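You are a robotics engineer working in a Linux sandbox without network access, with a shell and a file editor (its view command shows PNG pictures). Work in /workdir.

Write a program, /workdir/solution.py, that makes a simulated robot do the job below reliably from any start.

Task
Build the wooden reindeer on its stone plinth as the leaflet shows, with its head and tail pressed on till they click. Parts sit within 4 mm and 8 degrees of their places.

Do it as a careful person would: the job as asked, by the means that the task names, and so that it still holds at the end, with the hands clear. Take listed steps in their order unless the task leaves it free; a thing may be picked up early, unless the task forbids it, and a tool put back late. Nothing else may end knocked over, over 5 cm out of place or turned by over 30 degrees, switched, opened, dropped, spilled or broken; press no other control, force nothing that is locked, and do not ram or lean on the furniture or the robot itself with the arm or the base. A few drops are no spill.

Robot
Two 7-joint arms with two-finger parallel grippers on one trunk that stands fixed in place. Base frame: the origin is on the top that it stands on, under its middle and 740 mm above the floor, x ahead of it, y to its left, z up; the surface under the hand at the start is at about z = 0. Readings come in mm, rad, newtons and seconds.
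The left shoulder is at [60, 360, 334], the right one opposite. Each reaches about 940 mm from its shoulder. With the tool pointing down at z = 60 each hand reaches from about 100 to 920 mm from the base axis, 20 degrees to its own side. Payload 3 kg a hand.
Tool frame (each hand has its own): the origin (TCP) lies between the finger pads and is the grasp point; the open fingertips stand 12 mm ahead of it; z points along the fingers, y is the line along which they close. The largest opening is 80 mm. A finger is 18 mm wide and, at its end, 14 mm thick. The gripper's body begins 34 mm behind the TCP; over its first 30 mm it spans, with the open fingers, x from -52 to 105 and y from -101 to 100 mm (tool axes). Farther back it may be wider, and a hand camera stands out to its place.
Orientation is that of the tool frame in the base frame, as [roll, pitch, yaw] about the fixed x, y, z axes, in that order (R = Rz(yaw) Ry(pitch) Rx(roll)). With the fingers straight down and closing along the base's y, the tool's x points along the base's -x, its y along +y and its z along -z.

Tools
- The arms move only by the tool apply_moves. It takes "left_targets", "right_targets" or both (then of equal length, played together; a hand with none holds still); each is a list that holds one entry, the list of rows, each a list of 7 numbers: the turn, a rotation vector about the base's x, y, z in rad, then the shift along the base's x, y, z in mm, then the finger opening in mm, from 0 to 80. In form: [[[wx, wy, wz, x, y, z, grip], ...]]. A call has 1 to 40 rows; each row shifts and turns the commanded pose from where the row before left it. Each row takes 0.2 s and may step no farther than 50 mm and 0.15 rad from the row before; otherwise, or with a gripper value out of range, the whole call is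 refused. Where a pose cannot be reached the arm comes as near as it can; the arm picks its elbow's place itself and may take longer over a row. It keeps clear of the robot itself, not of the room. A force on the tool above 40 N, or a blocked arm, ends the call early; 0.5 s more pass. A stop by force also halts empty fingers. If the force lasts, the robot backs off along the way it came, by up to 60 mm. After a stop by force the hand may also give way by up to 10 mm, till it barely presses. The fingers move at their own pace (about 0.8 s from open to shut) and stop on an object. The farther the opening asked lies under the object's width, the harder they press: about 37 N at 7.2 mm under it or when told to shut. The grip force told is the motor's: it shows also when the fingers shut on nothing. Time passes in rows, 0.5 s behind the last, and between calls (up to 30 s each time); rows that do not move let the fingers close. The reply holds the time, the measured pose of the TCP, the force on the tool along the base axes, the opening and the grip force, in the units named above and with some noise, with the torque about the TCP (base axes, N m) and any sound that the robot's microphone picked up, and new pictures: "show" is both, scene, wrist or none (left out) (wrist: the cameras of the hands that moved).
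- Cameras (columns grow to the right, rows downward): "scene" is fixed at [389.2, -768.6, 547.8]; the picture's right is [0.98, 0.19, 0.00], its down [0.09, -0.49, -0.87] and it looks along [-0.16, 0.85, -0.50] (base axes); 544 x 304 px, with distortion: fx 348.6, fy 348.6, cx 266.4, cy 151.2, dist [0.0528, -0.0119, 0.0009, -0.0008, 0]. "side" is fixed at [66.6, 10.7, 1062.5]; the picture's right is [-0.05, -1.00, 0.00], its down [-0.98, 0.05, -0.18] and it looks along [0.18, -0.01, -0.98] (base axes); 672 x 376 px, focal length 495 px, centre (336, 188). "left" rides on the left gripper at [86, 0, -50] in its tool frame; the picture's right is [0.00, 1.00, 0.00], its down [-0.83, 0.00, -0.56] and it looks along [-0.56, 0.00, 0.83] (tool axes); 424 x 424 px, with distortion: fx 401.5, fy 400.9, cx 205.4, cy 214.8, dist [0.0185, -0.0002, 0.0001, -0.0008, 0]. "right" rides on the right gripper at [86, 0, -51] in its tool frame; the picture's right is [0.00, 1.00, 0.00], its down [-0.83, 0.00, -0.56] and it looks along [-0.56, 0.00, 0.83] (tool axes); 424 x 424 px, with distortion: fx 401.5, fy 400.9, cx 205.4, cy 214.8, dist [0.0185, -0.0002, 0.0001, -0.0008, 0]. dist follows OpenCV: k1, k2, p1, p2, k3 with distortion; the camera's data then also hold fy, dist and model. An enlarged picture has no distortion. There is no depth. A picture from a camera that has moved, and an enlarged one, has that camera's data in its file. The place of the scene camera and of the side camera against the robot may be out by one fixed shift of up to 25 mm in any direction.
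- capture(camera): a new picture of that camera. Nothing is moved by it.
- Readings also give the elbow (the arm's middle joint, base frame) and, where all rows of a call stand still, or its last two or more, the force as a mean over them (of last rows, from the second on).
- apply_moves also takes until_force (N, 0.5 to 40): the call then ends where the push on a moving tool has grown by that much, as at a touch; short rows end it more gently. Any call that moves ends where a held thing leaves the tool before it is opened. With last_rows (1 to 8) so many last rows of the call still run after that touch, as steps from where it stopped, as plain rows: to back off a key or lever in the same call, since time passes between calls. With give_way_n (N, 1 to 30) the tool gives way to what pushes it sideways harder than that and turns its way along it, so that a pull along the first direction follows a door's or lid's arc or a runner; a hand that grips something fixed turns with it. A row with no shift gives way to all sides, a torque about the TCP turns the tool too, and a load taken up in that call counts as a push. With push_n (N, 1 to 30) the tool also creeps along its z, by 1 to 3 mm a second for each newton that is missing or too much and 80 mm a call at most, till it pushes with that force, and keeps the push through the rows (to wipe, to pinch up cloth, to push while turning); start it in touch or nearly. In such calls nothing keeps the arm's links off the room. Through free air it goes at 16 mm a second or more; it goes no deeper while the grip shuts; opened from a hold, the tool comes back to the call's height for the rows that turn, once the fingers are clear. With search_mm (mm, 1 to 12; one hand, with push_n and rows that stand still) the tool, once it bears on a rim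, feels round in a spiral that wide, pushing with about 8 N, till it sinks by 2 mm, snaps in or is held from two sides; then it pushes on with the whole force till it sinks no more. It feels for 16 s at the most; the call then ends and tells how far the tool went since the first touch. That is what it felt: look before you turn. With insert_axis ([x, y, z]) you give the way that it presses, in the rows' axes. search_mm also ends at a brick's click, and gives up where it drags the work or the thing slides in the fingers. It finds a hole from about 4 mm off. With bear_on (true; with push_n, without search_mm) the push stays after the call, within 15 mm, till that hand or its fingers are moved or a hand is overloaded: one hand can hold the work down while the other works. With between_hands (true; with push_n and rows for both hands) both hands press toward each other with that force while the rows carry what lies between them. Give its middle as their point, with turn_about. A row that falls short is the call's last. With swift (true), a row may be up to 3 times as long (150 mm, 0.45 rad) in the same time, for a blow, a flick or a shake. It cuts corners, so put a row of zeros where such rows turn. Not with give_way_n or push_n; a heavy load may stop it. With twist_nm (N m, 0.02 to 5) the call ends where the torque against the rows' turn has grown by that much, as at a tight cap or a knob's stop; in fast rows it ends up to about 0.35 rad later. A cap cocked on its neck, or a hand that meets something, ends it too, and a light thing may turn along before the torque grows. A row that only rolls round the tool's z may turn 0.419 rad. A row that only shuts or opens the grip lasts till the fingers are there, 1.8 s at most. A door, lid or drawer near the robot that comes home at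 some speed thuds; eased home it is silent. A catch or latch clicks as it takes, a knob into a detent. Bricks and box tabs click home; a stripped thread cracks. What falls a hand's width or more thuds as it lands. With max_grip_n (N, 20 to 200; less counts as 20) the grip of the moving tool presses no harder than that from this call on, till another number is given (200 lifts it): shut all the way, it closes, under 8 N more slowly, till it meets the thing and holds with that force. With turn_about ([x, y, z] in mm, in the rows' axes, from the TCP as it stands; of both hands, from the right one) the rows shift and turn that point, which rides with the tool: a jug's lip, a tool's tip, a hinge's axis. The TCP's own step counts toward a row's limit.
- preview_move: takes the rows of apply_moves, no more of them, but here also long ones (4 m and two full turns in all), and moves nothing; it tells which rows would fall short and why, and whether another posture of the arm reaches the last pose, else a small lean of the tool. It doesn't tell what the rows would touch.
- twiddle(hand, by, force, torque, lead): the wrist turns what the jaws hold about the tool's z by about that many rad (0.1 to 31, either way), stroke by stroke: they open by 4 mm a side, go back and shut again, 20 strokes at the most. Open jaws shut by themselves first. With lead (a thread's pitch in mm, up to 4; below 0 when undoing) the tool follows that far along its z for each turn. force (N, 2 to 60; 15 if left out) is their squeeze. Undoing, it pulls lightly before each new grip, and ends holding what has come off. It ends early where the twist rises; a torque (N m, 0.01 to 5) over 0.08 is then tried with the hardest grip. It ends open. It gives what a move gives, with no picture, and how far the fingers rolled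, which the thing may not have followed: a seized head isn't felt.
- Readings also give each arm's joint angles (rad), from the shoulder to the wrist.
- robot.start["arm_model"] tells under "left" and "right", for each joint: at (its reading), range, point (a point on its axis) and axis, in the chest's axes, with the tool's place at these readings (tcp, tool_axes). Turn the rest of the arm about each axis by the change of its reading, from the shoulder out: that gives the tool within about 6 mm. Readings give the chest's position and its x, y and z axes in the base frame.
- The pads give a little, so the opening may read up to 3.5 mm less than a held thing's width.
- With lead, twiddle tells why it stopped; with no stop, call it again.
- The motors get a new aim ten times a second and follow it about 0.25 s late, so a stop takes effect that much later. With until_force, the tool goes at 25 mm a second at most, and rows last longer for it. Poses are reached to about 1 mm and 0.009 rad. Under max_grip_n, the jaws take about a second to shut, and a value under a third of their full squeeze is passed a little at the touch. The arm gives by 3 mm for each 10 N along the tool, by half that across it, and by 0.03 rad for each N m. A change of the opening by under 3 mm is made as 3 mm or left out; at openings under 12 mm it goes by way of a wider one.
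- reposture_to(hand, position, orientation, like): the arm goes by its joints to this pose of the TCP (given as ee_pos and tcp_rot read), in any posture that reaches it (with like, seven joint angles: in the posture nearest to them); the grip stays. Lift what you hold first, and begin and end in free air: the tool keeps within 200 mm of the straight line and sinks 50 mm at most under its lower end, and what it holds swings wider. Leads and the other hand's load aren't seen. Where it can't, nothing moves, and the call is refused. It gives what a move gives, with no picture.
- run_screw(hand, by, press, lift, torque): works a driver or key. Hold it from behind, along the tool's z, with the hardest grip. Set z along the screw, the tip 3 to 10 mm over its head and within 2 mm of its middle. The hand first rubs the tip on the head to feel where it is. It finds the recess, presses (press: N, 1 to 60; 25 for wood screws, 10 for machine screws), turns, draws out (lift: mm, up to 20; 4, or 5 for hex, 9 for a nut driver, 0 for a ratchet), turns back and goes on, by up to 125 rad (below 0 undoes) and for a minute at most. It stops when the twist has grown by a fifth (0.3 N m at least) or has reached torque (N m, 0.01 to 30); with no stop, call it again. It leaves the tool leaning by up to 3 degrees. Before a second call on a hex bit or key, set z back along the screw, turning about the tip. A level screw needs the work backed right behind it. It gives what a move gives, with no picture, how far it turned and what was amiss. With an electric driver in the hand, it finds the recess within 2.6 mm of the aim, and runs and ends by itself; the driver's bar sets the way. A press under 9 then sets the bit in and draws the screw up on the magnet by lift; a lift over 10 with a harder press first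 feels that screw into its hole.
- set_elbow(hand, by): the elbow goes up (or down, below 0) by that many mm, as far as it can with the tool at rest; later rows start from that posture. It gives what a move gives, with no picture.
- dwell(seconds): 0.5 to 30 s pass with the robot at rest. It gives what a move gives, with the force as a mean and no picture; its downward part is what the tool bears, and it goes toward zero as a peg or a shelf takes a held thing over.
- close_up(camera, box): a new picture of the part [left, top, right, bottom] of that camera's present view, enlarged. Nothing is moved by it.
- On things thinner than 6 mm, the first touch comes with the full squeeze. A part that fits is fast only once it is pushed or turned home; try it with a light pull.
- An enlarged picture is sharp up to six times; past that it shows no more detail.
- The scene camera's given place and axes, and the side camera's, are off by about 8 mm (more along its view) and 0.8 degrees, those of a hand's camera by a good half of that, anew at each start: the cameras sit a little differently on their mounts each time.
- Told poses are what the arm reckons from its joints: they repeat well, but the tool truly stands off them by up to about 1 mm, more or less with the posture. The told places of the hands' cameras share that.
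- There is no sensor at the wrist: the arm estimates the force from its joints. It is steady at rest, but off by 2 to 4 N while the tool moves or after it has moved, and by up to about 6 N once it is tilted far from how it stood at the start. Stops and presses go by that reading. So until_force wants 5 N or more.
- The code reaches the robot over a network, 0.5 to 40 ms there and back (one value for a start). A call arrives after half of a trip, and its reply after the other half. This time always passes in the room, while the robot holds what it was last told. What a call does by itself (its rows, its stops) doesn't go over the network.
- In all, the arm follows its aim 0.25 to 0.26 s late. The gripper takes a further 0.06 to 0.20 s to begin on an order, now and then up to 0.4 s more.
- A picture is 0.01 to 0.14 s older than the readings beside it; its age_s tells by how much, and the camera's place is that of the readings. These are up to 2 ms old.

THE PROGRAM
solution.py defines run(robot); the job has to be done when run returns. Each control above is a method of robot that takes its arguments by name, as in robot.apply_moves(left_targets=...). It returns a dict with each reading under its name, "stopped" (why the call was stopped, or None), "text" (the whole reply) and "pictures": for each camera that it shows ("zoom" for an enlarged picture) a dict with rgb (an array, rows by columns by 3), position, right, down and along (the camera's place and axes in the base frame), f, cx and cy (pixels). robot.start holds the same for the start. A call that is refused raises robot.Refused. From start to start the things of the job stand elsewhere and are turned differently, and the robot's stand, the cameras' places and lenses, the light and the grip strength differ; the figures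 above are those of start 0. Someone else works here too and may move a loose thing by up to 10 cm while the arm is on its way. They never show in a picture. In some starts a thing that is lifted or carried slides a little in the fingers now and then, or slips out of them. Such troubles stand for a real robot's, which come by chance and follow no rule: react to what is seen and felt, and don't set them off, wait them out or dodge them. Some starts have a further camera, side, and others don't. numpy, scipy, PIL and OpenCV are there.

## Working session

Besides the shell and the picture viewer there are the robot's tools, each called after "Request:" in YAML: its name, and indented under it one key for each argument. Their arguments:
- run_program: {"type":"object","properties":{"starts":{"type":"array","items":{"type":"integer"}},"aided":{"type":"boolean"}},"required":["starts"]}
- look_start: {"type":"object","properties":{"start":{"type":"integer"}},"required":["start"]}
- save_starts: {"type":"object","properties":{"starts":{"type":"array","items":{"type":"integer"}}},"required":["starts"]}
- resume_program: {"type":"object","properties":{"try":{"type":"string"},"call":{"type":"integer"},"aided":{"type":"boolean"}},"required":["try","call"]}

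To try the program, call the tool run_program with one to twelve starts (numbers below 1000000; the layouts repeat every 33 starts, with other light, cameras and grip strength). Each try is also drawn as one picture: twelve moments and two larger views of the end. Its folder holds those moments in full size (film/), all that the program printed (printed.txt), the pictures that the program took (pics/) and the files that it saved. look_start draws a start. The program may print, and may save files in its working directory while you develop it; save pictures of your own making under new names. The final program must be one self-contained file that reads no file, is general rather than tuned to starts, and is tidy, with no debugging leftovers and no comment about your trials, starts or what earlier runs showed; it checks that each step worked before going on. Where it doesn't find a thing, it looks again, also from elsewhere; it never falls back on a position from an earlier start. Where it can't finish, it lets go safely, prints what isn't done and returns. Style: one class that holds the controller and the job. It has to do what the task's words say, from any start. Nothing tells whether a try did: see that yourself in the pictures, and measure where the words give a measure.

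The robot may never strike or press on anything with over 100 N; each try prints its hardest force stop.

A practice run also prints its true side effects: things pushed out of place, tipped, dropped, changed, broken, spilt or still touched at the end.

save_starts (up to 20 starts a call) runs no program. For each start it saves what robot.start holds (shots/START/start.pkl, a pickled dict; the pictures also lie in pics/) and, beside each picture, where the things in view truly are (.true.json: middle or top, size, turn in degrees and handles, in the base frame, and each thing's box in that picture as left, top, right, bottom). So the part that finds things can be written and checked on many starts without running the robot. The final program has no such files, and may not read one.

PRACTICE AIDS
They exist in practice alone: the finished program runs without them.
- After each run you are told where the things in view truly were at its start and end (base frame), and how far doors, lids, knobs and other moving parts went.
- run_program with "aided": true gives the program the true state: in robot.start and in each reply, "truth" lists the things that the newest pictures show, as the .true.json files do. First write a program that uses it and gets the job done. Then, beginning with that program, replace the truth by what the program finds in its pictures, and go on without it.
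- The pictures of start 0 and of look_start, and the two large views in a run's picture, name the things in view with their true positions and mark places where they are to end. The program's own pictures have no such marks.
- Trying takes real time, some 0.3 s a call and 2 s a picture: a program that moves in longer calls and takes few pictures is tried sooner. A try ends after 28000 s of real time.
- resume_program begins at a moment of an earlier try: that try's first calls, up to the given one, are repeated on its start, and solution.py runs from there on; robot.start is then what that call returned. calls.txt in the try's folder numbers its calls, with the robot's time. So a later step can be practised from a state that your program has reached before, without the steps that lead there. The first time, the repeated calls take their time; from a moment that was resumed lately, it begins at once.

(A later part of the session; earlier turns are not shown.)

```bash
cd /workdir && cat dev/env.sh dev/mk.sh && wc -l dev/*.py && cat dev/b2_find.py
```

```text
export OMP_NUM_THREADS=1 OPENBLAS_NUM_THREADS=1 PYTHONPATH=/workdir/dev:$PYTHONPATH
#!/bin/bash
cd /workdir/dev; cat a_geom.py a2_parts.py consts.py b_vis.py b2_find.py c_motion.py d_job.py dbg.py "$@" > ../solution.py
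   220 dev/a2_parts.py
   202 dev/a_geom.py
   456 dev/b2_find.py
   146 dev/b_vis.py
   124 dev/base.py
   317 dev/c_motion.py
    32 dev/calib0.py
    20 dev/cam0.py
    13 dev/cases.py
    75 dev/consts.py
   731 dev/d_job.py
    40 dev/data.py
   145 dev/dbg.py
    44 dev/dropgen.py
    40 dev/droptest.py
     9 dev/ed.py
    35 dev/kin0.py
     4 dev/mkfinal.py
    12 dev/mont.py
    15 dev/nom.py
    40 dev/ortho.py
    35 dev/plantest.py
    41 dev/replay.py
     7 dev/sab.py
    61 dev/shapefit.py
    38 dev/shapes0.py
    26 dev/sum.py
    19 dev/t1.py
  2947 total


# ---------------------------------------------------------------- finding things

def make_thing(kind, pose, slack=LOOSE):
    model = MODELS[kind]
    return Record(kind=kind, model=model, pose=pose, pivot=model.centre, slack_axes=np.eye(3), slack=slack)


def fitted(views, thing, widths, joined=(), others=()):
    """A copy of a thing fitted to views, with its match from 0 to 1 and fitted copies of the joined things."""
    thing, views = copy.copy(thing), [copy.copy(view) for view in views]
    thing.joined = [copy.copy(other) for other in joined]
    fit(views, [thing], widths, thing.joined)
    thing.match = agreement(views, thing, [*thing.joined, *others])
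    return thing


def best_fit(views, starts, joined):
    """The best fit of a thing from several starts (the likeliest first), to views brought in line with joined things."""
    views, joined = [copy.copy(view) for view in views], [copy.copy(other) for other in joined]
    for view in views:
        view.blinds = view.blinds + [(starts[0].model, starts[0].pose, 2.0)]
    fit(views, [], (3, 2, 1.2, 0.7), joined)
    for view in views:
        view.blinds.pop()
    tries = [fitted(views, start, (2.5, 1.4, 0.7), others=joined) for start in starts]
    best = max(tries, key=lambda thing: thing.match + 0.03 * (thing is tries[0]))
    return fitted(views, best, (0.9, 0.6, 0.4), joined)


def moved(thing, twist):
    """A copy of a thing, turned about its pivot and shifted, along its slack axes."""
    thing = copy.copy(thing)
    thing.pose = nudged(thing.pose, np.kron(np.eye(2), thing.slack_axes) @ twist, carry(thing.pose, thing.pivot))
    return thing


def on_seat(kind, seat):
    """The ways in which a part may sit on a seat: home, leaning a little, or partway in."""
    thing = make_thing(kind, seat, SEATED)
    thing.pivot, thing.slack_axes = np.zeros(3), seat[:3, :3]
    leans = [(0.07 * x, 0.07 * y, 0, 0, 0, 0) for x, y in ((0, 0), (-1, 0), (1, 0), (0, -1), (0, 1))]
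    return [moved(thing, twist) for twist in leans + [(0, 0, 0, 0, 0, z) for z in range(3, PARTS[kind].depth + 3, 3)]]


def shows(view, point, border=20):
    pixel = project(view, point)
    return bool(((pixel > border) & (pixel < np.array(view.rgb.shape[1::-1]) - border)).all())


def middle(thing):
    return carry(thing.pose, thing.model.centre)


def spacing(a, b):
    """How far apart two things' middles are, seen from above."""
    return np.linalg.norm((middle(a) - middle(b))[:2])


def lowest(thing):
    return carry(thing.pose, thing.model.corners)[:, 2].min()


def fallen(thing):
    """A part as it is expected after it has been let go: on the table below."""
    return make_thing(thing.kind, shifted(thing.pose, min(0, BOARD_TOP / 2 - lowest(thing)) * Z))


def refined(views, thing):
    """A found part's pose fitted finely; one that lies about is taken to rest on the surface next below it."""
    thing = fitted(views, make_thing(thing.kind, thing.pose), (1.5, 1, 0.6, 0.4))
    drop = min(lowest(thing) - np.array([*FLOORS, PLINTH_TOP]), key=lambda height: abs(height - 1))
    if abs(drop) < 4 and angle(thing.pose[:3, 2], Z) > 10:
        thing = fitted(views, make_thing(thing.kind, shifted(thing.pose, -drop * Z), RESTING), (1.5, 1, 0.6, 0.4))
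    return thing.pose


def without(things, thing):
    return [other for other in things if other is not thing]


def blinds_of(things, margin=-0.2):
    """Things as far as they bar a camera's sight."""
    return [(thing.model, thing.pose, margin) for thing in things]


def parent_of(kind, things):
    """The one of these things that a part of this kind goes onto."""
    return next(thing for thing in things if thing.kind == PARTS[kind].parent)


def grid(centre, half, cell, height):
    """A level square of cells; its columns run along x and its rows along y."""
    count = np.round(2 * np.broadcast_to(half, 2) / cell).astype(int)
    return Record(low=np.array(centre[:2]) - cell * (count - 1) / 2, size=tuple(count.tolist()), cell=cell, height=height)


def cast(view, points, plan):
    """The cells of a grid that points cover in a view."""
    eye = view.pose[:3, 3]
    scale = (eye[2] - plan.height) / np.maximum(eye[2] - points[..., 2:], 10)
    return (eye[:2] + (points[..., :2] - eye[:2]) * scale - plan.low) / plan.cell


def fill(image, cells, value=1):
    cv2.fillConvexPoly(image, cv2.convexHull((cells * 8).astype(np.int32)), value, shift=3)


def flatten(view, plan):
    """A view laid flat on a grid: the logarithms of its colours, and which cells it shows."""
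    lens = np.array([[view.f, 0, view.centre[0]], [0, view.f, view.centre[1]], [0, 0, 1]])
    eye = view.pose[:3, 3]
    warp = lens @ view.pose[:3, :3].T @ np.array([plan.cell * X, plan.cell * Y, np.r_[plan.low, plan.height] - eye]).T
    clear = np.ones(view.rgb.shape[:2], np.uint8)
    for model, pose, _ in view.blinds:
        for piece in model.solids:
            points = carry(pose, piece.points)
            if ((points - eye) @ view.pose[:3, 2]).min() > 5:
                fill(clear, project(view, points), 0)
    blur = max(0.6, 0.5 * plan.cell * view.f * abs(view.pose[2, 2]) / (eye[2] - plan.height))
    logs = np.log(cv2.GaussianBlur(view.rgb.astype(np.float32), (0, 0), blur) + 4)
    flags = cv2.WARP_INVERSE_MAP | cv2.INTER_LINEAR
    return (cv2.warpPerspective(logs, warp, plan.size, flags=flags, borderMode=cv2.BORDER_REPLICATE),
            cv2.warpPerspective(cv2.erode(clear, np.ones((13, 13))), warp, plan.size, flags=flags) > 0)


def tint(logs):
    """Red over green, and green over blue."""
    return logs[..., :2] - logs[..., 1:]


def ramp(value, low, high):
    return np.clip((value - low) / (high - low), 0, 1).astype(np.float32)


def table_tint(views):
    """The tint that one camera gives the table, whose green fills most of its views."""
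    flat = [flatten(view, grid((330, 0), (280, 600), 5, 0)) for view in views]
    tints = np.vstack([tint(logs)[seen] for logs, seen in flat])
    blush = tints @ BLUSH
    return np.median(tints[blush < np.percentile(blush, 12) + 0.04], 0)


def usual(image, span):
    """The median of an image's values (0 to 2.5) round each cell."""
    return cv2.medianBlur(np.clip(image * 100, 0, 255).astype(np.uint8), int(span / 2) * 2 + 1) / 100


def tone_map(logs, tone, table, cell):
    """How much each cell looks like a material, from 0 to 1, judged against the table's tint and the cells nearby."""
    colour = tint(logs) - table
    warmth, blush = colour.sum(2), colour @ BLUSH
    green = ramp(blush, 0.085, 0.045)
    if tone == "stone":
        return (1 - green) * ramp(warmth, 0.45, 0.12)
    if tone == "board":
        return (1 - green) * ramp(warmth, -0.05, 0.15)
    if tone == "open":
        return np.maximum(green, ramp(warmth, 0.12, 0.2))
    if tone == "table":
        return green
    if tone == "red":
        return ramp(blush, 0.32, 0.48)
    warmer = warmth - np.clip(usual(warmth + 0.27 * green, 110 / cell), 0.17, 0.45)
    if tone == "wood":
        return ramp(warmer, 0.05, 0.17) * ramp(blush, 0.48, 0.32)
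    blue = logs[..., 2] - 3.05
    return ramp(blue - usual(blue, 44 / cell), 0.04, 0.26) * ramp(warmer, 0.05, -0.05) * ramp(blush, 0.02, 0.07)


def pattern(inside, free, cell):
    """A template that gives the mean inside a silhouette less the mean round it; free cells don't count."""
    reach = 2 * int(round(max(4 / cell, 2))) + 1
    ring = (cv2.dilate(inside, cv2.getStructuringElement(cv2.MORPH_ELLIPSE, (reach, reach))) > inside) & ~free
    return (inside / max(inside.sum(), 1) - ring / max(ring.sum(), 1)).astype(np.float32)


def mosaic(views, plan, tone, tints):
    """The mean of a material's map over views (a half where none shows a cell), its highest value, and what is shown."""
    flat = [flatten(view, plan) for view in views]
    maps = np.array([tone_map(logs, tone, tints[view.hand], plan.cell) * seen for view, (logs, seen) in zip(views, flat)])
    count = sum(seen for _, seen in flat)
    return ((maps.sum(0) + 0.05) / (count + 0.1)).astype(np.float32), maps.max(0), count > 0


def find_slab(image, plan, corners, yaws=range(0, 180, 3)):
    """The best place of a footprint in a mosaic: its score and pose. That place is wiped out."""
    best, count = (-2, None), int(np.linalg.norm(corners[:, :2], axis=1).max() / plan.cell) + 6
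    for yaw in yaws:
        inside = np.zeros((2 * count + 1,) * 2, np.uint8)
        fill(inside, (corners @ turn(Z, yaw).T)[:, :2] / plan.cell + count)
        scores = cv2.filter2D(image, -1, pattern(inside, inside > 0, plan.cell), borderType=cv2.BORDER_REPLICATE)
        _, score, _, cell = cv2.minMaxLoc(scores)
        if score > best[0]:
            best = score, frame([*(plan.low + np.array(cell) * plan.cell), plan.height], turn(Z, yaw))
    fill(image, (carry(best[1], corners)[:, :2] - plan.low) / plan.cell, 0.3)
    return best


def find_plinth(views, tints):
    """The plinth, as the best of a few stone-coloured patches, or None."""
    plan = grid((370, 0), (380, 700), 4, PLINTH_TOP)
    image, found = mosaic(views, plan, "stone", tints)[0], []
    for _ in range(4):
        score, pose = find_slab(image, plan, MODELS["plinth"].corners)
        thing = make_thing("plinth", pose, LOOSE)
        rated = [fitted([view], thing, (6, 4, 2.5, 1.5, 1)).match for view in views if shows(view, middle(thing))]
        found.append((score + max(rated, default=0), thing))
    score, thing = max(found, key=lambda pair: pair[0])
    return thing if score > 0.9 else None


def find_boards(views, tints):
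    """The two boards that the parts come on, as far as they are seen."""
    plan = grid((370, 0), (380, 750), 4, BOARD_TOP)
    image = mosaic(views, plan, "board", tints)[0]
    found = [find_slab(image, plan, MODELS["board"].corners) for _ in range(2)]
    return [max((fitted(views, make_thing("board", pose @ frame(axes=turn(Z, yaw)), LEVEL), (5, 3, 2, 1)) for yaw in (0, 90)),
                key=lambda board: board.match) for score, pose in found if score > 0.45]


def find_room(views, tints):
    """Where the table's free top ends ahead, to the left and to the right."""
    plan = grid((400, 0), (500, 900), 4, 0)
    green = cv2.morphologyEx((mosaic(views, plan, "table", tints)[1] > 0.5).astype(np.uint8), cv2.MORPH_OPEN, np.ones((5, 5)))
    xs, ys = (plan.low[k] + plan.cell * np.flatnonzero(green.sum(k) > 12) for k in (0, 1))
    return Record(far=xs[-1], left=ys[-1], right=ys[0])


def find_sheet(views, tints, room):
    """The leaflet, by the straight edge of its front foot, with its match from 0 to 1."""
    plan = grid(((room.far + 150) / 2, (room.left + room.right) / 2), ((room.far - 350) / 2, (room.left - room.right) / 2), 4, 0)
    image = 1 - sum(mosaic(views, plan, tone, tints)[1] for tone in ("table", "open")) / 2
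    feet = [find_slab(image, plan, (CORNERS + X) * [16, 210, 0], range(-15, 16))[1] for _ in range(4)]
    return max((fitted(views, make_thing("sheet", pose, LEVEL), (8, 5, 3, 2, 1)) for pose in feet), key=lambda sheet: sheet.match)


def resting(model, rests):
    """The poses in which a part stands, sticks or lies on the plane z = 0, with its middle over the origin."""
    poses = []
    for down, sunk, yaws in rests:
        for axes in turn(Z, np.array(yaws)) @ swing(down, -Z):
            poses.append(frame([*-(axes @ model.centre)[:2], -(model.corners @ axes[2]).min() - sunk], axes))
    return np.array(poses)


def hunt(views, kind, centre, reach, tints, floors, rests):
    """Poses near a place in which a part's silhouette fits the colours of views, best first, with their scores."""
    model, tone = MODELS[kind], PARTS[kind].tone
    cell = float(np.clip(model.radius / 30, 0.8, 1.8))
    poses = np.vstack([frame([*centre[:2], floor]) @ resting(model, rests) for floor in floors])
    height = carry(poses, model.centre)[:, 2].mean()
    pieces = [(s.tone == tone, carry(poses, s.points)) for s in model.solids if not s.paint]
    steps, total, weight = int(reach / cell), 0, 0
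    for view in views:
        eye = view.pose[:3, 3]
        half = model.radius * 1.3 * np.linalg.norm(eye - [*centre[:2], height]) / (eye[2] - height) + 10
        small = grid(centre, half, cell, height)
        large = grid(centre, (small.size[0] / 2 + steps) * cell, cell, height)
        logs, seen = flatten(view, large)
        share = cv2.resize(seen.astype(np.float32), (5, 5), interpolation=cv2.INTER_AREA)[1:4, 1:4].mean()
        if share < 0.6:
            continue
        image = np.where(seen, tone_map(logs, tone, tints[view.hand], cell), np.float32(0.3))
        cells, scores = [(main, cast(view, points, small)) for main, points in pieces], []
        for k in range(len(poses)):
            labels = np.zeros(small.size, np.uint8)
            for main, points in sorted(cells, key=lambda piece: piece[0]):
                fill(labels, points[k], 1 + main)
            scores.append(cv2.matchTemplate(image, pattern(labels >> 1, labels > 0, cell), cv2.TM_CCORR))
        total, weight = total + share ** 3 * np.array(scores), weight + share ** 3
    if not weight:
        return []
    scores = total.reshape(len(poses), -1) / weight
    shifts = (np.array(np.unravel_index(scores.argmax(1), total.shape[1:]))[::-1].T - steps) * cell
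    poses = frame(np.c_[shifts, np.zeros(len(poses))]) @ poses
    return [(scores[k].max(), poses[k]) for k in np.argsort(-scores.max(1))]


def spots(views, tone, tints, height):
    """Places where views show a patch of a material's colour and of a part's size, largest first."""
    found = []
    for view in views:
        plan = grid(unproject(view, view.centre, height), 360, 1.5, height)
        logs, seen = flatten(view, plan)
        mask = (tone_map(logs, tone, tints[view.hand], plan.cell) > 0.55) & seen
        _, _, stats, centres = cv2.connectedComponentsWithStats(mask.astype(np.uint8))
        found += [(area, plan.low + centre * plan.cell) for area, centre in zip(stats[1:, 4] * plan.cell ** 2, centres[1:])
                  if 90 < area < 12000]
    places = []
    for _, place in sorted(found, key=lambda spot: -spot[0]):
        if all(np.linalg.norm(place - other) > 24 for other in places):
            places.append(place)
    return places


def agreement(views, thing, others=()):
    """How well a thing's contour lies on edges in those views that show it, from 0 to 1."""
    lines = [outline(view, thing.model, thing.pose, [(o.model, o.pose, -0.2) for o in others]) for view in views]
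    lengths = np.array([line.weights.sum() for line in lines])
    return float(lengths @ [match(view, line) for view, line in zip(views, lines)] / (lengths.sum() + 15))


def identify(views, kind, centre, reach, tints, others, tries, floors, rests=None):
    """The part of a kind that fits views best near a place, with a score from 0 to 1; or None."""
    tried, best = [], None
    for score, pose in hunt(views, kind, centre, reach, tints, floors, rests or PARTS[kind].rests):
        if len(tried) == tries or score < 0.22:
            break
        thing = make_thing(kind, pose)
        if any(apart(thing, other) < 0.2 * thing.model.radius for other in tried):
            continue
        tried.append(thing)
        thing = fitted([view for view in views if shows(view, middle(thing), 0)], thing, (2.5, 1.5, 0.9, 0.6), others=others)
        thing.score = 0.7 * thing.match + 0.3 * score
        if best is None or thing.score > best.score:
            best = thing
    return best


def recognise(views, thing, tints, others):
    """A part as close views show it near where it is expected, or None. The hunt is widened till it fits well."""
    floors = FLOORS if lowest(thing) < 50 else lowest(thing) + np.array([0, 12])
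    best, least = None, 0.52
    for share, rests, tries in ((0, None, 6), (0.5, None, 16), (0.17, TUMBLED, 24)):
        reach = 18 + share * thing.model.radius
        found = identify(views, thing.kind, middle(thing), reach, tints, others, tries, floors, rests)
        if found and found.score > least and not any(overlap(found, other) for other in others):
            best, least = found, found.score + 0.02
        if least > 0.72:
            break
    return best


def apart(a, b):
    """How far two poses of a part differ, in mm at the part's worst corner, given its symmetries."""
    corners = a.model.corners[::8]
    return np.linalg.norm(carry(a.pose @ PARTS[a.kind].twins, corners) - carry(b.pose, corners), axis=2).max(1).min()


def overlap(a, b):
    """Whether two things fill much the same place; a thing that only lies on the plinth doesn't."""
    skin = -2 if "plinth" in (a.kind, b.kind) else 2
    return any((distance(carry(p.pose, p.model.skin)[:, None], 0.0, boxes_of(q)) < skin).mean() > 0.3
               for p, q in ((a, b), (b, a)))


# ---------------------------------------------------------------- grasps

@functools.lru_cache(None)
def grasps(kind):
    """Ways to hold a part: tool poses in its frame by direction and by offset of the pads, their widths and costs."""
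    own = boxes_of(make_thing(kind, np.eye(4)))
    offsets = np.array([(x, 0, z) for z in (0, 2, -2.5, -4.8, -6.5, -8.2) for x in (0, -3, 3, -6, 6)], float)
    poses, widths, costs = [], [], []
    for point, axis, width, play, cost in PARTS[kind].holds:
        axes = (swing(Y, axis) @ turn(Y, ROUND)[:, None] @ turn(Z, [0, 180])).reshape(-1, 3, 3)
        tools = frame(point, axes)[:, None] @ frame(offsets - 3 * Z)
        flat = tools.reshape(-1, 4, 4)
        room = np.minimum.reduce([palm_room(flat, own) - 4, finger_room(flat, width + 2, own)]
                                 + [finger_room(backed(flat, back), width + 10, own) - 1 for back in (0, 8, 16, 26)])
        poses.append(tools)
        widths += [width] * len(tools)
        costs.append(np.where(room.reshape(len(tools), -1) > 0, cost + (offsets ** 2).sum(1) / play ** 2, np.inf))
    return np.vstack(poses), np.array(widths), np.vstack(costs)


def crowding(tools, widths, obstacles, margin, rise):
    """The cost of grasps for lack of room, on the way in and as the hand rises. The fingers open by a margin a side."""
    costs = np.full(len(tools), np.inf)
    free = finger_room(tools, widths + 2 * margin, obstacles, 1) > 0.9
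    tools, widths = tools[free], widths[free]
    fingers = np.minimum.reduce([finger_room(backed(tools, back), widths + 2 * margin, obstacles, 5) for back in (0, 12, 28)]
                                + [finger_room(shifted(tools, up * Z), widths, obstacles, 5) for up in (0, rise / 6)])
    palm = np.minimum.reduce([palm_room(backed(tools, APPROACH), obstacles, 20)]
                             + [palm_room(shifted(tools, up * Z), obstacles, 20) for up in {0, rise / 3, rise}])
    costs[free] = np.where((fingers > 0.9) & (palm > 2.5), 0.5 * (1 - fingers / 5) ** 2 + 1.5 * (1 - palm / 20) ** 3, np.inf)
    return costs


def grasp_costs(kind, poses, obstacles, margin, slant):
    """The cost of each grasp on a part at each of these poses, by direction, offset and pose.

    A tool that slants by that many degrees costs 1.
    """
    holds, widths, own = grasps(kind)
    costs = np.full(own.shape + (len(poses),), np.inf)
    tools = poses @ holds[:, None, 0]
    slants = angle(tools[..., :3, 2], -Z)
    way, pose = np.nonzero((slants < 92) & np.isfinite(own).any(1)[:, None])
    hopeful = palm_room(tools[way, pose], obstacles, 0) > -8
    k, offset = np.nonzero(np.isfinite(own[way]) & hopeful[:, None])
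    way, pose = way[k], pose[k]
    costs[way, offset, pose] = (slants[way, pose] / slant) ** 2 + crowding(
        poses[pose] @ holds[way, offset], widths[way], obstacles, margin, LIFT + 10)
    return costs


def pinches(thing, axes):
    """Places where a tool with these axes could pinch a part just as it lies: tool poses, widths and costs.

    A pinch is good where the pads meet the part on opposite spots, and its surface there is square to them.
    """
    centre, cell = frame(middle(thing), axes), 1.5
    back = inverse(thing.pose) @ centre
    corners = carry(inverse(back), thing.model.corners)
    xs, zs = (np.arange(corners[:, k].min() - 9, corners[:, k].max() + 9, cell) for k in (0, 2))
    cells = np.stack(np.broadcast_arrays(xs[:, None], 0, zs), -1)
    enter, leave = chords(thing.model, carry(back, cells.reshape(-1, 3)), back[:3, 1])
    sides = np.where(enter < leave, [-enter, leave], -99).max(2).reshape(2, len(xs), len(zs))
    heart, core, pad, rim = (maximum_filter(sides, (1, size, size)) for size in (7, 11, 13, 15))
    widths, way_in = pad.sum(0), np.maximum.accumulate(rim, axis=2)
    costs = ((widths - maximum_filter(sides.sum(0), 11)) / 3) ** 2 + ((way_in - core).max(0) / 1.1) ** 2 \
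        + np.minimum((pad - heart).max(0) / 2, 1.5) + (cells ** 2).sum(2) / 25 ** 2
    good = (widths > 3) & (widths < 73) & (costs < 7) & (np.arange(len(xs)) % 2 == 0)[:, None]
    tools = centre @ frame(cells[good] + np.outer((pad[1] - pad[0])[good] / 2, Y) - 3 * Z)
    return tools, widths[good], np.where(palm_room(tools, boxes_of(thing), 3) > 2, costs[good], np.inf)


def layings(kind, holds):
    """For each hold on a part and each slant of the tool: how high over the table to let go, and the cost.

    That is low where the part has hardly any way to fall, and comes to rest on a handy side.
    """
    part, downs = PARTS[kind], turn(Y, -SLANTS) @ Z
    hand = np.maximum((finger_points(0) @ downs.T).max(0) + 1, (PALM_BALLS[:, :3] @ downs.T + PALM_BALLS[:, 3:]).max(0) + 4)
    depth = (carry(inverse(holds), MODELS[kind].corners) @ downs.T).max(1)
    sides = np.array(part.lays) @ part.twins[:, :3, :3]
    tilts = angle((downs @ holds[:, :3, :3].transpose(0, 2, 1))[:, :, None, None], sides).min(2)
    rest = ((tilts / 22) ** 2 + 4 * np.arange(len(part.lays))).min(2)
    return np.maximum(depth, hand), np.minimum(rest, 12) + (np.maximum(0, hand - depth) / 5) ** 2 + (SLANTS / 50) ** 2


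def downward(yaws, slants):
    """The axes of a downward tool with a level closing axis, by yaw and slant."""
    return turn(Z, yaws)[:, None] @ turn(Y, 180 + np.array(slants))


def pegged(thing):
    """Whether a part stands with its pegs in a board."""
    return angle(thing.pose[:3, 2], Z) < 10 and lowest(thing) < BOARD_TOP - 5 < thing.pose[2, 3]


def course(tools, rises):
    """For each grasp, the tool's poses: drawn back, at the part, and risen with it."""
    return np.stack([backed(tools, APPROACH), tools, shifted(tools, np.outer(rises, Z))], 1)


def upright_twin(thing):
    """A round part's pose, spun about its axis so that its y is level."""
    axis = thing.pose[:3, 2]
    if len(PARTS[thing.kind].twins) < len(SPUN) or angle(axis * np.sign(axis[2]), Z) < 3:
        return thing.pose
    level = unit(np.cross(Z, axis))
    return frame(thing.pose[:3, 3], np.column_stack([np.cross(level, axis), level, axis]))
```

```bash
cd /workdir && sed -n 1,420p dev/d_job.py
```

```text
    # ------------------------------------------------------------ getting to know the table

    def rise(self):
        """Lift both hands clear of whatever stands on the table, and park them."""
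        for hand in HANDS:
            x, y, z = self.tool(hand)[:3, 3]
            self.move(hand, frame([min(x, 500), np.clip(y, -500, 400), max(z, 400)], self.tool(hand)[:3, :3]), 40)
            self.park(hand)

    def overview(self, again):
        """Pictures of the whole table from above; from other places when it is looked over again."""
        views = []
        for hand, side in zip(HANDS, (1, -1)):
            for place in ((230, 430), (440, 380), (460, 100), (190, 130)):
                target = np.r_[np.multiply(place, [1, side]) + again * self.random.uniform(-90, 90, 2), 0]
                if self.look(hand, target, 76 if again else 90, [500]):
                    views.append(self.snap(hand))
            self.park(hand)
        return views

    def on_table(self, place):
        """Whether a place lies on the table's top, outside the robot's feet and the camera post."""
        feet = [np.linalg.norm(place[:2] - arm.points[0, :2] + [10, 0]) for arm in self.arms.values()]
        return (-70 < place[0] < self.bounds.far - 5 and self.bounds.right < place[1] < self.bounds.left - 5
                and min(feet) > 96 and np.linalg.norm(place[:2]) > 55)

    def doubt(self, thing):
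        """How much less a find counts for lying along a wall's foot, or where a closer look has found nothing."""
        x, y, _ = middle(thing)
        return 0.15 * (x > self.bounds.far - 20 or y > self.bounds.left - 20) + 0.08 * sum(
            decoy.kind == thing.kind and np.linalg.norm(middle(decoy) - middle(thing)) < 25 for decoy in self.decoys)

    def find_parts(self, views, wanted, known):
        """The wanted parts (a list of kinds), as far as views show them in places that known things don't fill."""
        backs, found = [thing for thing in self.built if thing.kind == "body"], []
        for tone in sorted({PARTS[kind].tone for kind in wanted}):
            places = [(place, FLOORS) for place in spots(views, tone, self.tints, 30) if self.on_table(place)]
            for body in backs if tone != "wood" else ():
                top = carry(body.pose, [0, 0, 40])[2]
                places += [(place, (top,)) for place in spots(views, tone, self.tints, top + 8)
                           if box_distance(np.r_[place, top], *boxes_of(body)[0][:2]) < 10]
            found += filter(None, [identify(views, kind, place, 26, self.tints, known, 3, floors)
                                   for place, floors in places for kind in sorted(set(wanted)) if PARTS[kind].tone == tone])
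        wanted, parts = list(wanted), []
        for thing in found:
            thing.score -= self.doubt(thing)
        for thing in sorted(found, key=lambda thing: -thing.score):
            if thing.kind in wanted and thing.score > 0.25 and not any(overlap(thing, other) for other in [*parts, *known]):
                wanted.remove(thing.kind)
                parts.append(thing)
        return sorted(parts, key=lambda thing: -thing.pose[2, 2])

    def survey(self):
        """Find the plinth, the edges of the table and the boards, calibrate the cameras, and find the parts."""
        for again in (False, True, True):
            views = self.overview(again)
            self.tints = {hand: table_tint([view for view in views if view.hand == hand]) for hand in HANDS}
            plinth = find_plinth(views, self.tints)
            if plinth:
                self.bounds = find_room(views, self.tints)
                self.sheet, self.built = make_thing("sheet", self.bounds.sheet), [plinth]
                if self.calibrate(plinth):
                    break
        else:
            raise RuntimeError("the plinth was not found")
        for view in views:
            view.pose = view.told @ self.mounts[view.hand]
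            view.blinds += blinds_of([self.sheet])
        self.boards = find_boards(views, self.tints)
        self.loose = self.find_parts(views, ORDER, self.built)
        if sum(thing.score > 0.48 for thing in self.loose) < len(ORDER):
            self.search()

    def calibrate(self, plinth):
        """Fit the places of both hand cameras to pictures of the plinth. False if they don't agree."""
        views, unseen = [], [slab([0, -900, 0], [900, 900, 110])]
        for hand in HANDS:
            own = []
            for along, reach in ((-50, 250), (50, 390), (40, 250), (-40, 390)):
                if self.look(hand, carry(plinth.pose, [along, 0, 0]), 55, [reach, reach + 40], own, blinds_of([self.sheet]),
                             self.obstacles() + self.robot_obstacles(hand) + unseen):
                    own.append(self.snap(hand))
            views += own
            self.park(hand)
        plinth.slack = LEVEL
        mounts = {hand: np.eye(4) for hand in HANDS}
        fit(views, [plinth], (9, 7, 5, 3.5, 2.5, 1.5, 1, 0.6, 0.4), mounts=mounts)
        if len(views) < 6 or min(agreement([view], plinth) for view in views) < 0.4:
            return False
        self.mounts = mounts
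        return True

    def search(self, *sure):
        """Look over the whole table again for the plinth, the boards, and the parts to be fitted but those that are sure."""
        views, wanted = self.overview(True), list(self.missing())
        for view in views:
            view.blinds += blinds_of([self.sheet])
        self.follow_plinth(views)
        for new in find_boards(views, self.tints):
            if new.match > 0.45 and all(spacing(old, new) > 4 for old in self.boards):
                self.boards = [new] + [old for old in self.boards if spacing(old, new) > 200]
        for thing in sure:
            wanted.remove(thing.kind)
        found = [*self.find_parts(views, wanted, [*self.built, *sure]), *sure]
        for old in self.loose:
            missing = sum(thing.kind == old.kind for thing in found + self.built) < ORDER.count(old.kind)
            if missing and not any(overlap(old, new) for new in found):
                found.append(old)
        self.loose = found

    def follow_plinth(self, views):
        """If views show that the plinth has been moved, move all that is built along with it."""
        found, old = find_plinth(views, self.tints), self.built[0].pose
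        if found:
            pose = fitted(views, make_thing("plinth", found.pose, LEVEL), (4, 2.5, 1.5, 1)).pose
            motion = min(pose @ FLIPPED, key=lambda twin: angle(twin[:3, 0], old[:3, 0])) @ inverse(old)
            corners = carry(old, found.model.corners)
            if np.abs(carry(motion, corners) - corners).max() > 2.5:
                for thing in self.built:
                    thing.pose = motion @ thing.pose

    def handiest(self, point, reach):
        """Both hands, first the one whose shoulder is more nearly at this reach from a point."""
        return sorted(HANDS, key=lambda hand: abs(np.linalg.norm((point - self.arms[hand].points[0])[:2]) - reach))

    def views_of(self, hand, points, elevation, reach, span, blinds=()):
        """Two pictures of points from different sides, as far as a hand's camera gets there."""
        views = []
        for _ in range(2):
            if self.look(hand, points, elevation, [reach, reach + 60], views, blinds_of([*blinds, self.sheet])):
                views.append(self.snap(hand, np.mean(points, 0), span))
        return views

    def inspect(self, thing, look_round=True):
        """Measure a loose part from close by. If it isn't there, look for it nearby. False if it is gone."""
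        hand = self.handiest(middle(thing), 330)[0]
        self.make_way(hand)
        others = without(self.loose + self.built, thing)
        points = middle(thing) + 0.3 * thing.model.radius * CORNERS
        views = self.views_of(hand, points, 58, 250, 3.2 * thing.model.radius + 30, others)
        found = len(views) == 2 and recognise(views, thing, self.tints, others)
        if found:
            thing.pose = refined(views, found)
            for board in self.boards:
                board.pose = fitted(views, make_thing("board", board.pose, TRIM), (3, 2, 1.2, 0.7)).pose
            return True
        if look_round:
            for found in self.find_parts(self.views_of(hand, points, 76, 400, 600, others), [thing.kind], others):
                thing.pose = found.pose
                return self.inspect(thing, False)
        return False

    def locate(self, kind):
        """The last listed loose part of this kind, freshly measured; or None after a new search of the table."""
        for thing in [thing for thing in self.loose if thing.kind == kind][-1:]:
            expected = copy.copy(thing)
            if self.inspect(thing):
                if spacing(thing, expected) > 12:  # other things may have moved with it
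                    self.search(thing)
                return thing
            self.loose = without(self.loose, thing)
            self.decoys.append(thing)
        self.search()
        return None

    # ------------------------------------------------------------ planning

    def seats(self, kind):
        """The poses that a part of this kind may still take."""
        seats = self.offset @ parent_of(kind, self.built).pose @ PARTS[kind].seats
        taken = [thing.pose[:3, 3] for thing in self.built if thing.kind == kind]
        return np.array([seat for seat in seats if all(np.linalg.norm(seat[:3, 3] - place) > 8 for place in taken)])

    def choice(self, kind, seats):
        """The seats to be tried first: for a leg the farther one, for the body that with more room round the head."""
        if kind == "leg":
            return seats[[seats[:, 0, 3].argmax()]]
        if kind != "body":
            return seats
        heads = carry(seats, [43, 0, 130])
        room = distance(heads[:, None], 0.0, self.obstacles(*self.built, *self.loose)[1:], 170)
        shoulders = np.array([arm.points[0] for arm in self.arms.values()])
        reach = np.linalg.norm(heads[:, None, :2] - shoulders[:, :2], axis=2)
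        return seats[[np.argmax(room - 0.5 * np.maximum(0, 400 - reach).sum(1) - 0.05 * reach[:, 1])]]

    def free_spots(self, thing):
        """A few roomy spots on the table for a part, if possible far from everything tall."""
        places = np.array([(x, y, 10.0) for x in range(150, 640, 20)
                           for y in range(int(self.bounds.right) + 110, int(self.bounds.left) - 80, 20)])
        room, headroom = (distance(places[:, None] + height * Z, 0.0, self.obstacles(thing)[1:] + self.feet(), 180)
                          for height in (0, 130))
        merit = np.minimum(room, headroom - 50) - np.linalg.norm(places[:, :2] - [350, 0], axis=1) / 50
        merit[room < thing.model.radius + 12] = -np.inf
        spots, least = [], merit.max() - 50
        while len(spots) < 4 and merit.max() > least:
            spots.append(places[merit.argmax()] * [1, 1, 0])
            merit[np.linalg.norm(places - spots[-1], axis=1) < 110] = -np.inf
        return np.reshape(spots, (-1, 3))

    def edge_spots(self, thing):
        """A few free spots for a part along the boards' edges, where a hand can come at it from lower down."""
        ways = turn(Z, [0, 90, 180, 270])
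        inset, outside = ([[x, y, 0] for y in (-55, 55)] for x in (132 - thing.model.radius, 220))
        places, hands = (np.reshape([carry(board.pose, points @ ways) for board in self.boards], (-1, 1, 3))
                         for points in (inset, outside))
        obstacles = self.obstacles(thing, *self.boards)[1:] + self.feet()
        room = np.minimum(distance(places, thing.model.radius, obstacles, 80), distance(hands + 30 * Z, 50.0, obstacles, 80))
        return places[[k for k in np.argsort(-room)[:4] if room[k] > 25], 0]

    def free_rests(self, thing, downs):
        """Poses in which a part could lie on free spots, with one of these sides down."""
        spots = np.vstack([self.free_spots(thing), self.edge_spots(thing)])
        poses = resting(thing.model, [(down, 0, range(0, 360, 45)) for down in downs])
        return (frame(spots[:, None]) @ poses).reshape(-1, 4, 4)

    def strain(self, thing, tools, rises):
        """By hand and grasp: the arm's effort, and its postures drawn back, at the part, and risen with it."""
        effort, joints = np.zeros((2, len(tools))), np.zeros((2, len(tools), 3, 7))
        for k, hand in enumerate(HANDS if len(tools) else ()):
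            joints[k], effort[k] = self.postures(
                hand, course(tools, rises), self.obstacles(thing) + self.robot_obstacles(hand, PARKED),
                seeds=int(np.clip(3000 / len(tools), 6, 40)))
        for hand, miss in self.misses:
            effort[HANDS.index(hand), (np.abs(tools - miss)[:, :3] < [0.4, 0.4, 0.4, 20]).all((1, 2))] += 7
        return effort, joints

    def efforts(self, thing, poses, rises, costs, onward, most):
        """Grasp costs with the arms' effort added, by hand, direction, offset and pose; and the arms' postures.

        Postures are sought only for so many grasps as promise most with their onward costs.
        """
        holds, bound = grasps(thing.kind)[0], costs + onward[..., None]
        order = np.argsort(bound.min(1), axis=None)[:min(most, np.isfinite(bound.min(1)).sum())]
        way, pose = np.unravel_index(order, bound[:, 0].shape)
        effort = np.full((2,) + bound[:, 0].shape, np.inf)
        joints = np.zeros(effort.shape + (3, 7))
        effort[:, way, pose], joints[:, way, pose] = self.strain(
            thing, poses[pose] @ holds[way, bound[way, :, pose].argmin(1)], rises[pose])
        return costs + effort[:, :, None], joints

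    def plan(self, thing, goals, detour, tight):
        """The best hand, grasp and postures to take a part to one of these goals, or None.

        With a detour the part may instead be laid down where it can be taken in a better way.
        A tight plan leaves less room round the hand.
        """
        kind, twins = thing.kind, PARTS[thing.kind].twins
        holds, widths, own = grasps(kind)
        starts, ends = upright_twin(thing) @ twins, (goals[:, None] @ twins).reshape(-1, 4, 4)
        top = max(carry(other.pose, other.model.corners)[:, 2].max() for other in self.built)
        heights = np.maximum(top + 22 - carry(ends, thing.model.corners)[..., 2].min(1), PARTS[kind].depth + 40)
        fixed, margin, most = self.obstacles(thing) + self.feet(7 * tight), 3.5 if tight else 6, 1400 if detour else 400
        picks = grasp_costs(kind, starts, fixed, margin, 60) + own[..., None]
        places, place_joints = self.efforts(
            thing, ends, heights, grasp_costs(kind, ends, fixed, 4, 45), own if detour else picks.min(2), most)
        rests = self.free_rests(thing, PARTS[kind].lays) if detour else []
        if len(rests):
            rises = np.full(len(rests), LIFT)
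            lays, lay_joints = self.efforts(thing, rests, rises, grasp_costs(kind, rests, fixed, 6, 60), own, most)
            onward = places.min(3)
            for _ in range(3):
                via = lays + (lays + (onward + own)[..., None]).min((0, 1, 2)) + 0.5
                onward = np.minimum(onward, via.min(3))
            ends, heights = np.vstack([ends, rests]), np.r_[heights, rises]
            places, place_joints = np.concatenate([places, via], 3), np.concatenate([place_joints, lay_joints], 2)
        picks, pick_joints = self.efforts(thing, starts, np.full(len(starts), LIFT), picks, places.min((0, 3)), most)
        total = picks.min(3) + places.min(3)
        best = k, way, offset = np.unravel_index(total.argmin(), total.shape)
        if not np.isfinite(total[best]):
            return None
        i, j = picks[best].argmin(), places[best].argmin()
        return Record(cost=total[best], hand=HANDS[k], hold=holds[way, offset], width=widths[way], margin=margin,
                      give=8, lift=LIFT * Z, start=starts[i], pick_joints=pick_joints[k, way, i],
                      final=j < len(ends) - len(rests), twin=twins[j % len(twins)], goal=ends[j], height=heights[j],
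                      place_joints=place_joints[k, way, j])

    def best_plan(self, thing):
        """A direct plan if there is a good one; else one with a detour, or with less room for the fingers."""
        seats = self.seats(thing.kind)
        choice, plans = self.choice(thing.kind, seats), []
        for goals, detour, tight in ((choice, False, False), (choice, True, False), (seats, True, True)):
            plans += filter(None, [self.plan(thing, goals, detour, tight)])
            if any(plan.cost < (16 if detour else 7) for plan in plans):
                break
        return min((plan for plan in plans if plan.cost < 16), key=lambda plan: plan.cost, default=None)

    def pinch_plan(self, thing):
        """The best way to pinch a part just as it lies, so as to lay it down in a better way; or None."""
        found, obstacles = [], self.obstacles(thing) + self.feet(5)
        for axes in downward(HALF_ROUND, SLANTS).reshape(-1, 3, 3):
            tools, widths, costs = pinches(thing, axes)
            order = np.argsort(costs + 99 * (finger_room(tools, widths + 7, obstacles, 1) < 1))[:40]
            for flip in FLIPPED if len(order) else ():
                turned_tools = tools[order] @ flip
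                way_out = carry(frame(-np.outer([8, 20, 35], axes[:, 2])) @ thing.pose, thing.model.skin)
                total = costs[order] + crowding(turned_tools, widths[order], obstacles, 3.5, 0) \
                    + layings(thing.kind, inverse(thing.pose) @ turned_tools)[1].min(1) \
                    + (angle(axes[:, 2], -Z) / 50) ** 2 + distance(way_out, 0.0, obstacles, 0).min() ** 2
                if total.min() < 30:
                    found.append((turned_tools[total.argmin()], widths[order][total.argmin()], total.min()))
        if not found:
            return None
        tools, widths, costs = map(np.array, zip(*found))
        effort, joints = self.strain(thing, tools, np.zeros(len(tools)))
        k, i = np.unravel_index((costs + effort).argmin(), effort.shape)
        return None if np.isinf(effort[k, i]) else Record(
            cost=costs[i] + effort[k, i], hand=HANDS[k], hold=inverse(thing.pose) @ tools[i], width=widths[i], margin=3.5,
            give=widths[i], lift=-APPROACH * tools[i, :3, 2], start=thing.pose, pick_joints=joints[k, i])

    def neighbours(self, thing):
        """The loose parts near a part, the nearest first."""
        near = [other for other in without(self.loose, thing) if spacing(other, thing) < 220]
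        return sorted(near, key=lambda other: spacing(other, thing) - other.model.radius)

    def blocker(self, thing):
        """The loose part that most keeps the fingers from a part, or None."""
        starts, own = upright_twin(thing) @ PARTS[thing.kind].twins, grasps(thing.kind)[2][..., None]
        return min([None, *self.neighbours(thing)], key=lambda other: bool(other) + (
            grasp_costs(thing.kind, starts, self.obstacles(thing, other) + self.feet(), 6, 60) + own).min())

    # ------------------------------------------------------------ taking a part and laying it down

    def settle(self, hand, goal, point=(0, 0, 0), within=0.35):
        """Go to a pose, and make up for what the arm falls short of it at a point of the tool. False if it stays off."""
        shift = goal[:3, 3] - self.tool(hand)[:3, 3]
        if np.linalg.norm(shift) < 3:
            self.move(hand, self.corrected(hand, goal), 8, still=1)
        elif not self.move(hand, goal, 8, still=1, until_force=10 if shift[2] < 0 else 30):
            return False
        for leave in within + 0.06 * np.arange(9):
            error = twist_between(self.tool(hand), goal, point)
            if np.linalg.norm(error[3:5]) < leave and abs(error[5]) < 2 * leave and np.linalg.norm(error[:3]) < 0.014:
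                break
            if np.linalg.norm(error[3:]) > 4:
                break
            self.move(hand, nudged(self.aim[hand], 0.8 * error, carry(self.aim[hand], point)), 8, still=1)
        return np.linalg.norm(twist_between(self.tool(hand), goal, point)[3:5]) < within + 1

    def corrected(self, hand, goal):
        """The aim that brings the tool to a goal if the arm stays as far off its aim as it is now."""
        return goal @ inverse(self.tool(hand)) @ self.aim[hand]

    def lower(self, hand, length, force, step):
        """Go down till the push has grown by a force. True if it has."""
        count = int(np.ceil(length / (30 * step)))
        return any(not self.move(hand, shifted(self.aim[hand], -length / count * Z), step, until_force=force)
                   for _ in range(count))

    def held(self, hand):
        """The held part, where the hand's reading puts it."""
        load, tool = self.load[hand], self.tool(hand)
        load.thing.pose, load.thing.slack, load.thing.slack_axes = tool @ load.grip, HELD, tool[:3, :3]
        load.thing.pivot = carry(inverse(load.grip), [0, 0, 3])
        return load.thing

    def reach_for(self, thing, plan):
        """Bring the open fingers round a part. False if it isn't where it was, or if they don't get there."""
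        hand, others = plan.hand, without(self.loose + self.built, thing)
        thing.pose = plan.start
        self.make_way(hand)
        self.jaws(hand, plan.width + 2 * plan.margin)
        if self.travel(hand, plan.pick_joints[0], backed(thing.pose @ plan.hold, APPROACH)):
            view = self.snap(hand, middle(thing), 2.6 * thing.model.radius + 20)
            view.blinds += blinds_of(others) + blinds_of(self.boards, -1)
            seen = fitted([view], make_thing(thing.kind, thing.pose, KNOWN), (2.5, 1.5, 1, 0.6, 0.4))
            if seen.match < 0.42:
                return False
            thing.pose = seen.pose
            grasp = thing.pose @ plan.hold
            if self.in_reach(hand, grasp, shifted(grasp, plan.lift / 2)):
                if self.move(hand, backed(grasp, 4), 6, until_force=9):
                    self.settle(hand, backed(grasp, 3), within=0.6)
                    self.move(hand, self.corrected(hand, grasp), 1, until_force=7)
                if np.linalg.norm(twist_between(grasp, self.tool(hand))[3:]) < 2.8:
                    return True
                self.move(hand, backed(grasp, APPROACH), 6)
                self.misses += itertools.product(HANDS, grasp @ FLIPPED)
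                return False
        self.misses.append((hand, plan.start @ plan.hold))
        return False

    def pick(self, thing, plan):
        """Take a part and lift it. False if it isn't in the hand afterwards."""
        hand = plan.hand
        if not self.reach_for(thing, plan):
            return False
        self.jaws(hand, 0)
        self.loose = without(self.loose, thing)
        self.load[hand] = Record(thing=thing, opening=plan.width + 8, grip=inverse(plan.hold))
        if not (self.holding(hand) and -plan.give < self.gap(hand) - plan.width < 4):
            self.misses.append((hand, plan.start @ plan.hold))
            self.loose.append(self.let_go(hand))
            return False
        for share, step in ((0.27, 3), (0.73, 10)):
            if self.holding(hand):
                self.move(hand, shifted(self.aim[hand], share * plan.lift), step)
        return self.holding(hand)

    def let_go(self, hand):
        """Open the fingers and draw the hand back along them. Returns the part that they held."""
        thing, opening = self.held(hand), self.load[hand].opening
        self.load[hand] = None
        self.jaws(hand, opening)
        self.move(hand, backed(self.aim[hand], APPROACH), 6)
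        return make_thing(thing.kind, thing.pose)

    def lay_down(self, hand):
        """Lower the held part till it touches down or the hand all but touches the table, and let go of it."""
        room = self.hand_room(hand, self.tool(hand)[None], self.obstacles()[:1], 200)[0]
        self.lower(hand, min(lowest(self.held(hand)) + 3, room - 1) - 25, 8, 5)
        if self.holding(hand):
            self.lower(hand, 25, 6, 1.2)
        self.loose.append(fallen(self.let_go(hand)))

    def put_away(self, hand):
        """Lay the held part on a free spot of the table, on the handiest side that the grip allows."""
        thing, grip = self.held(hand), self.load[hand].grip
        heights, costs = (array[0] for array in layings(thing.kind, inverse(grip)[None]))
        axes = downward(range(0, 360, 30), SLANTS)
        tools = frame(-(axes @ carry(grip, thing.model.centre)) * [1, 1, 0] + np.outer(heights, Z), axes)
```

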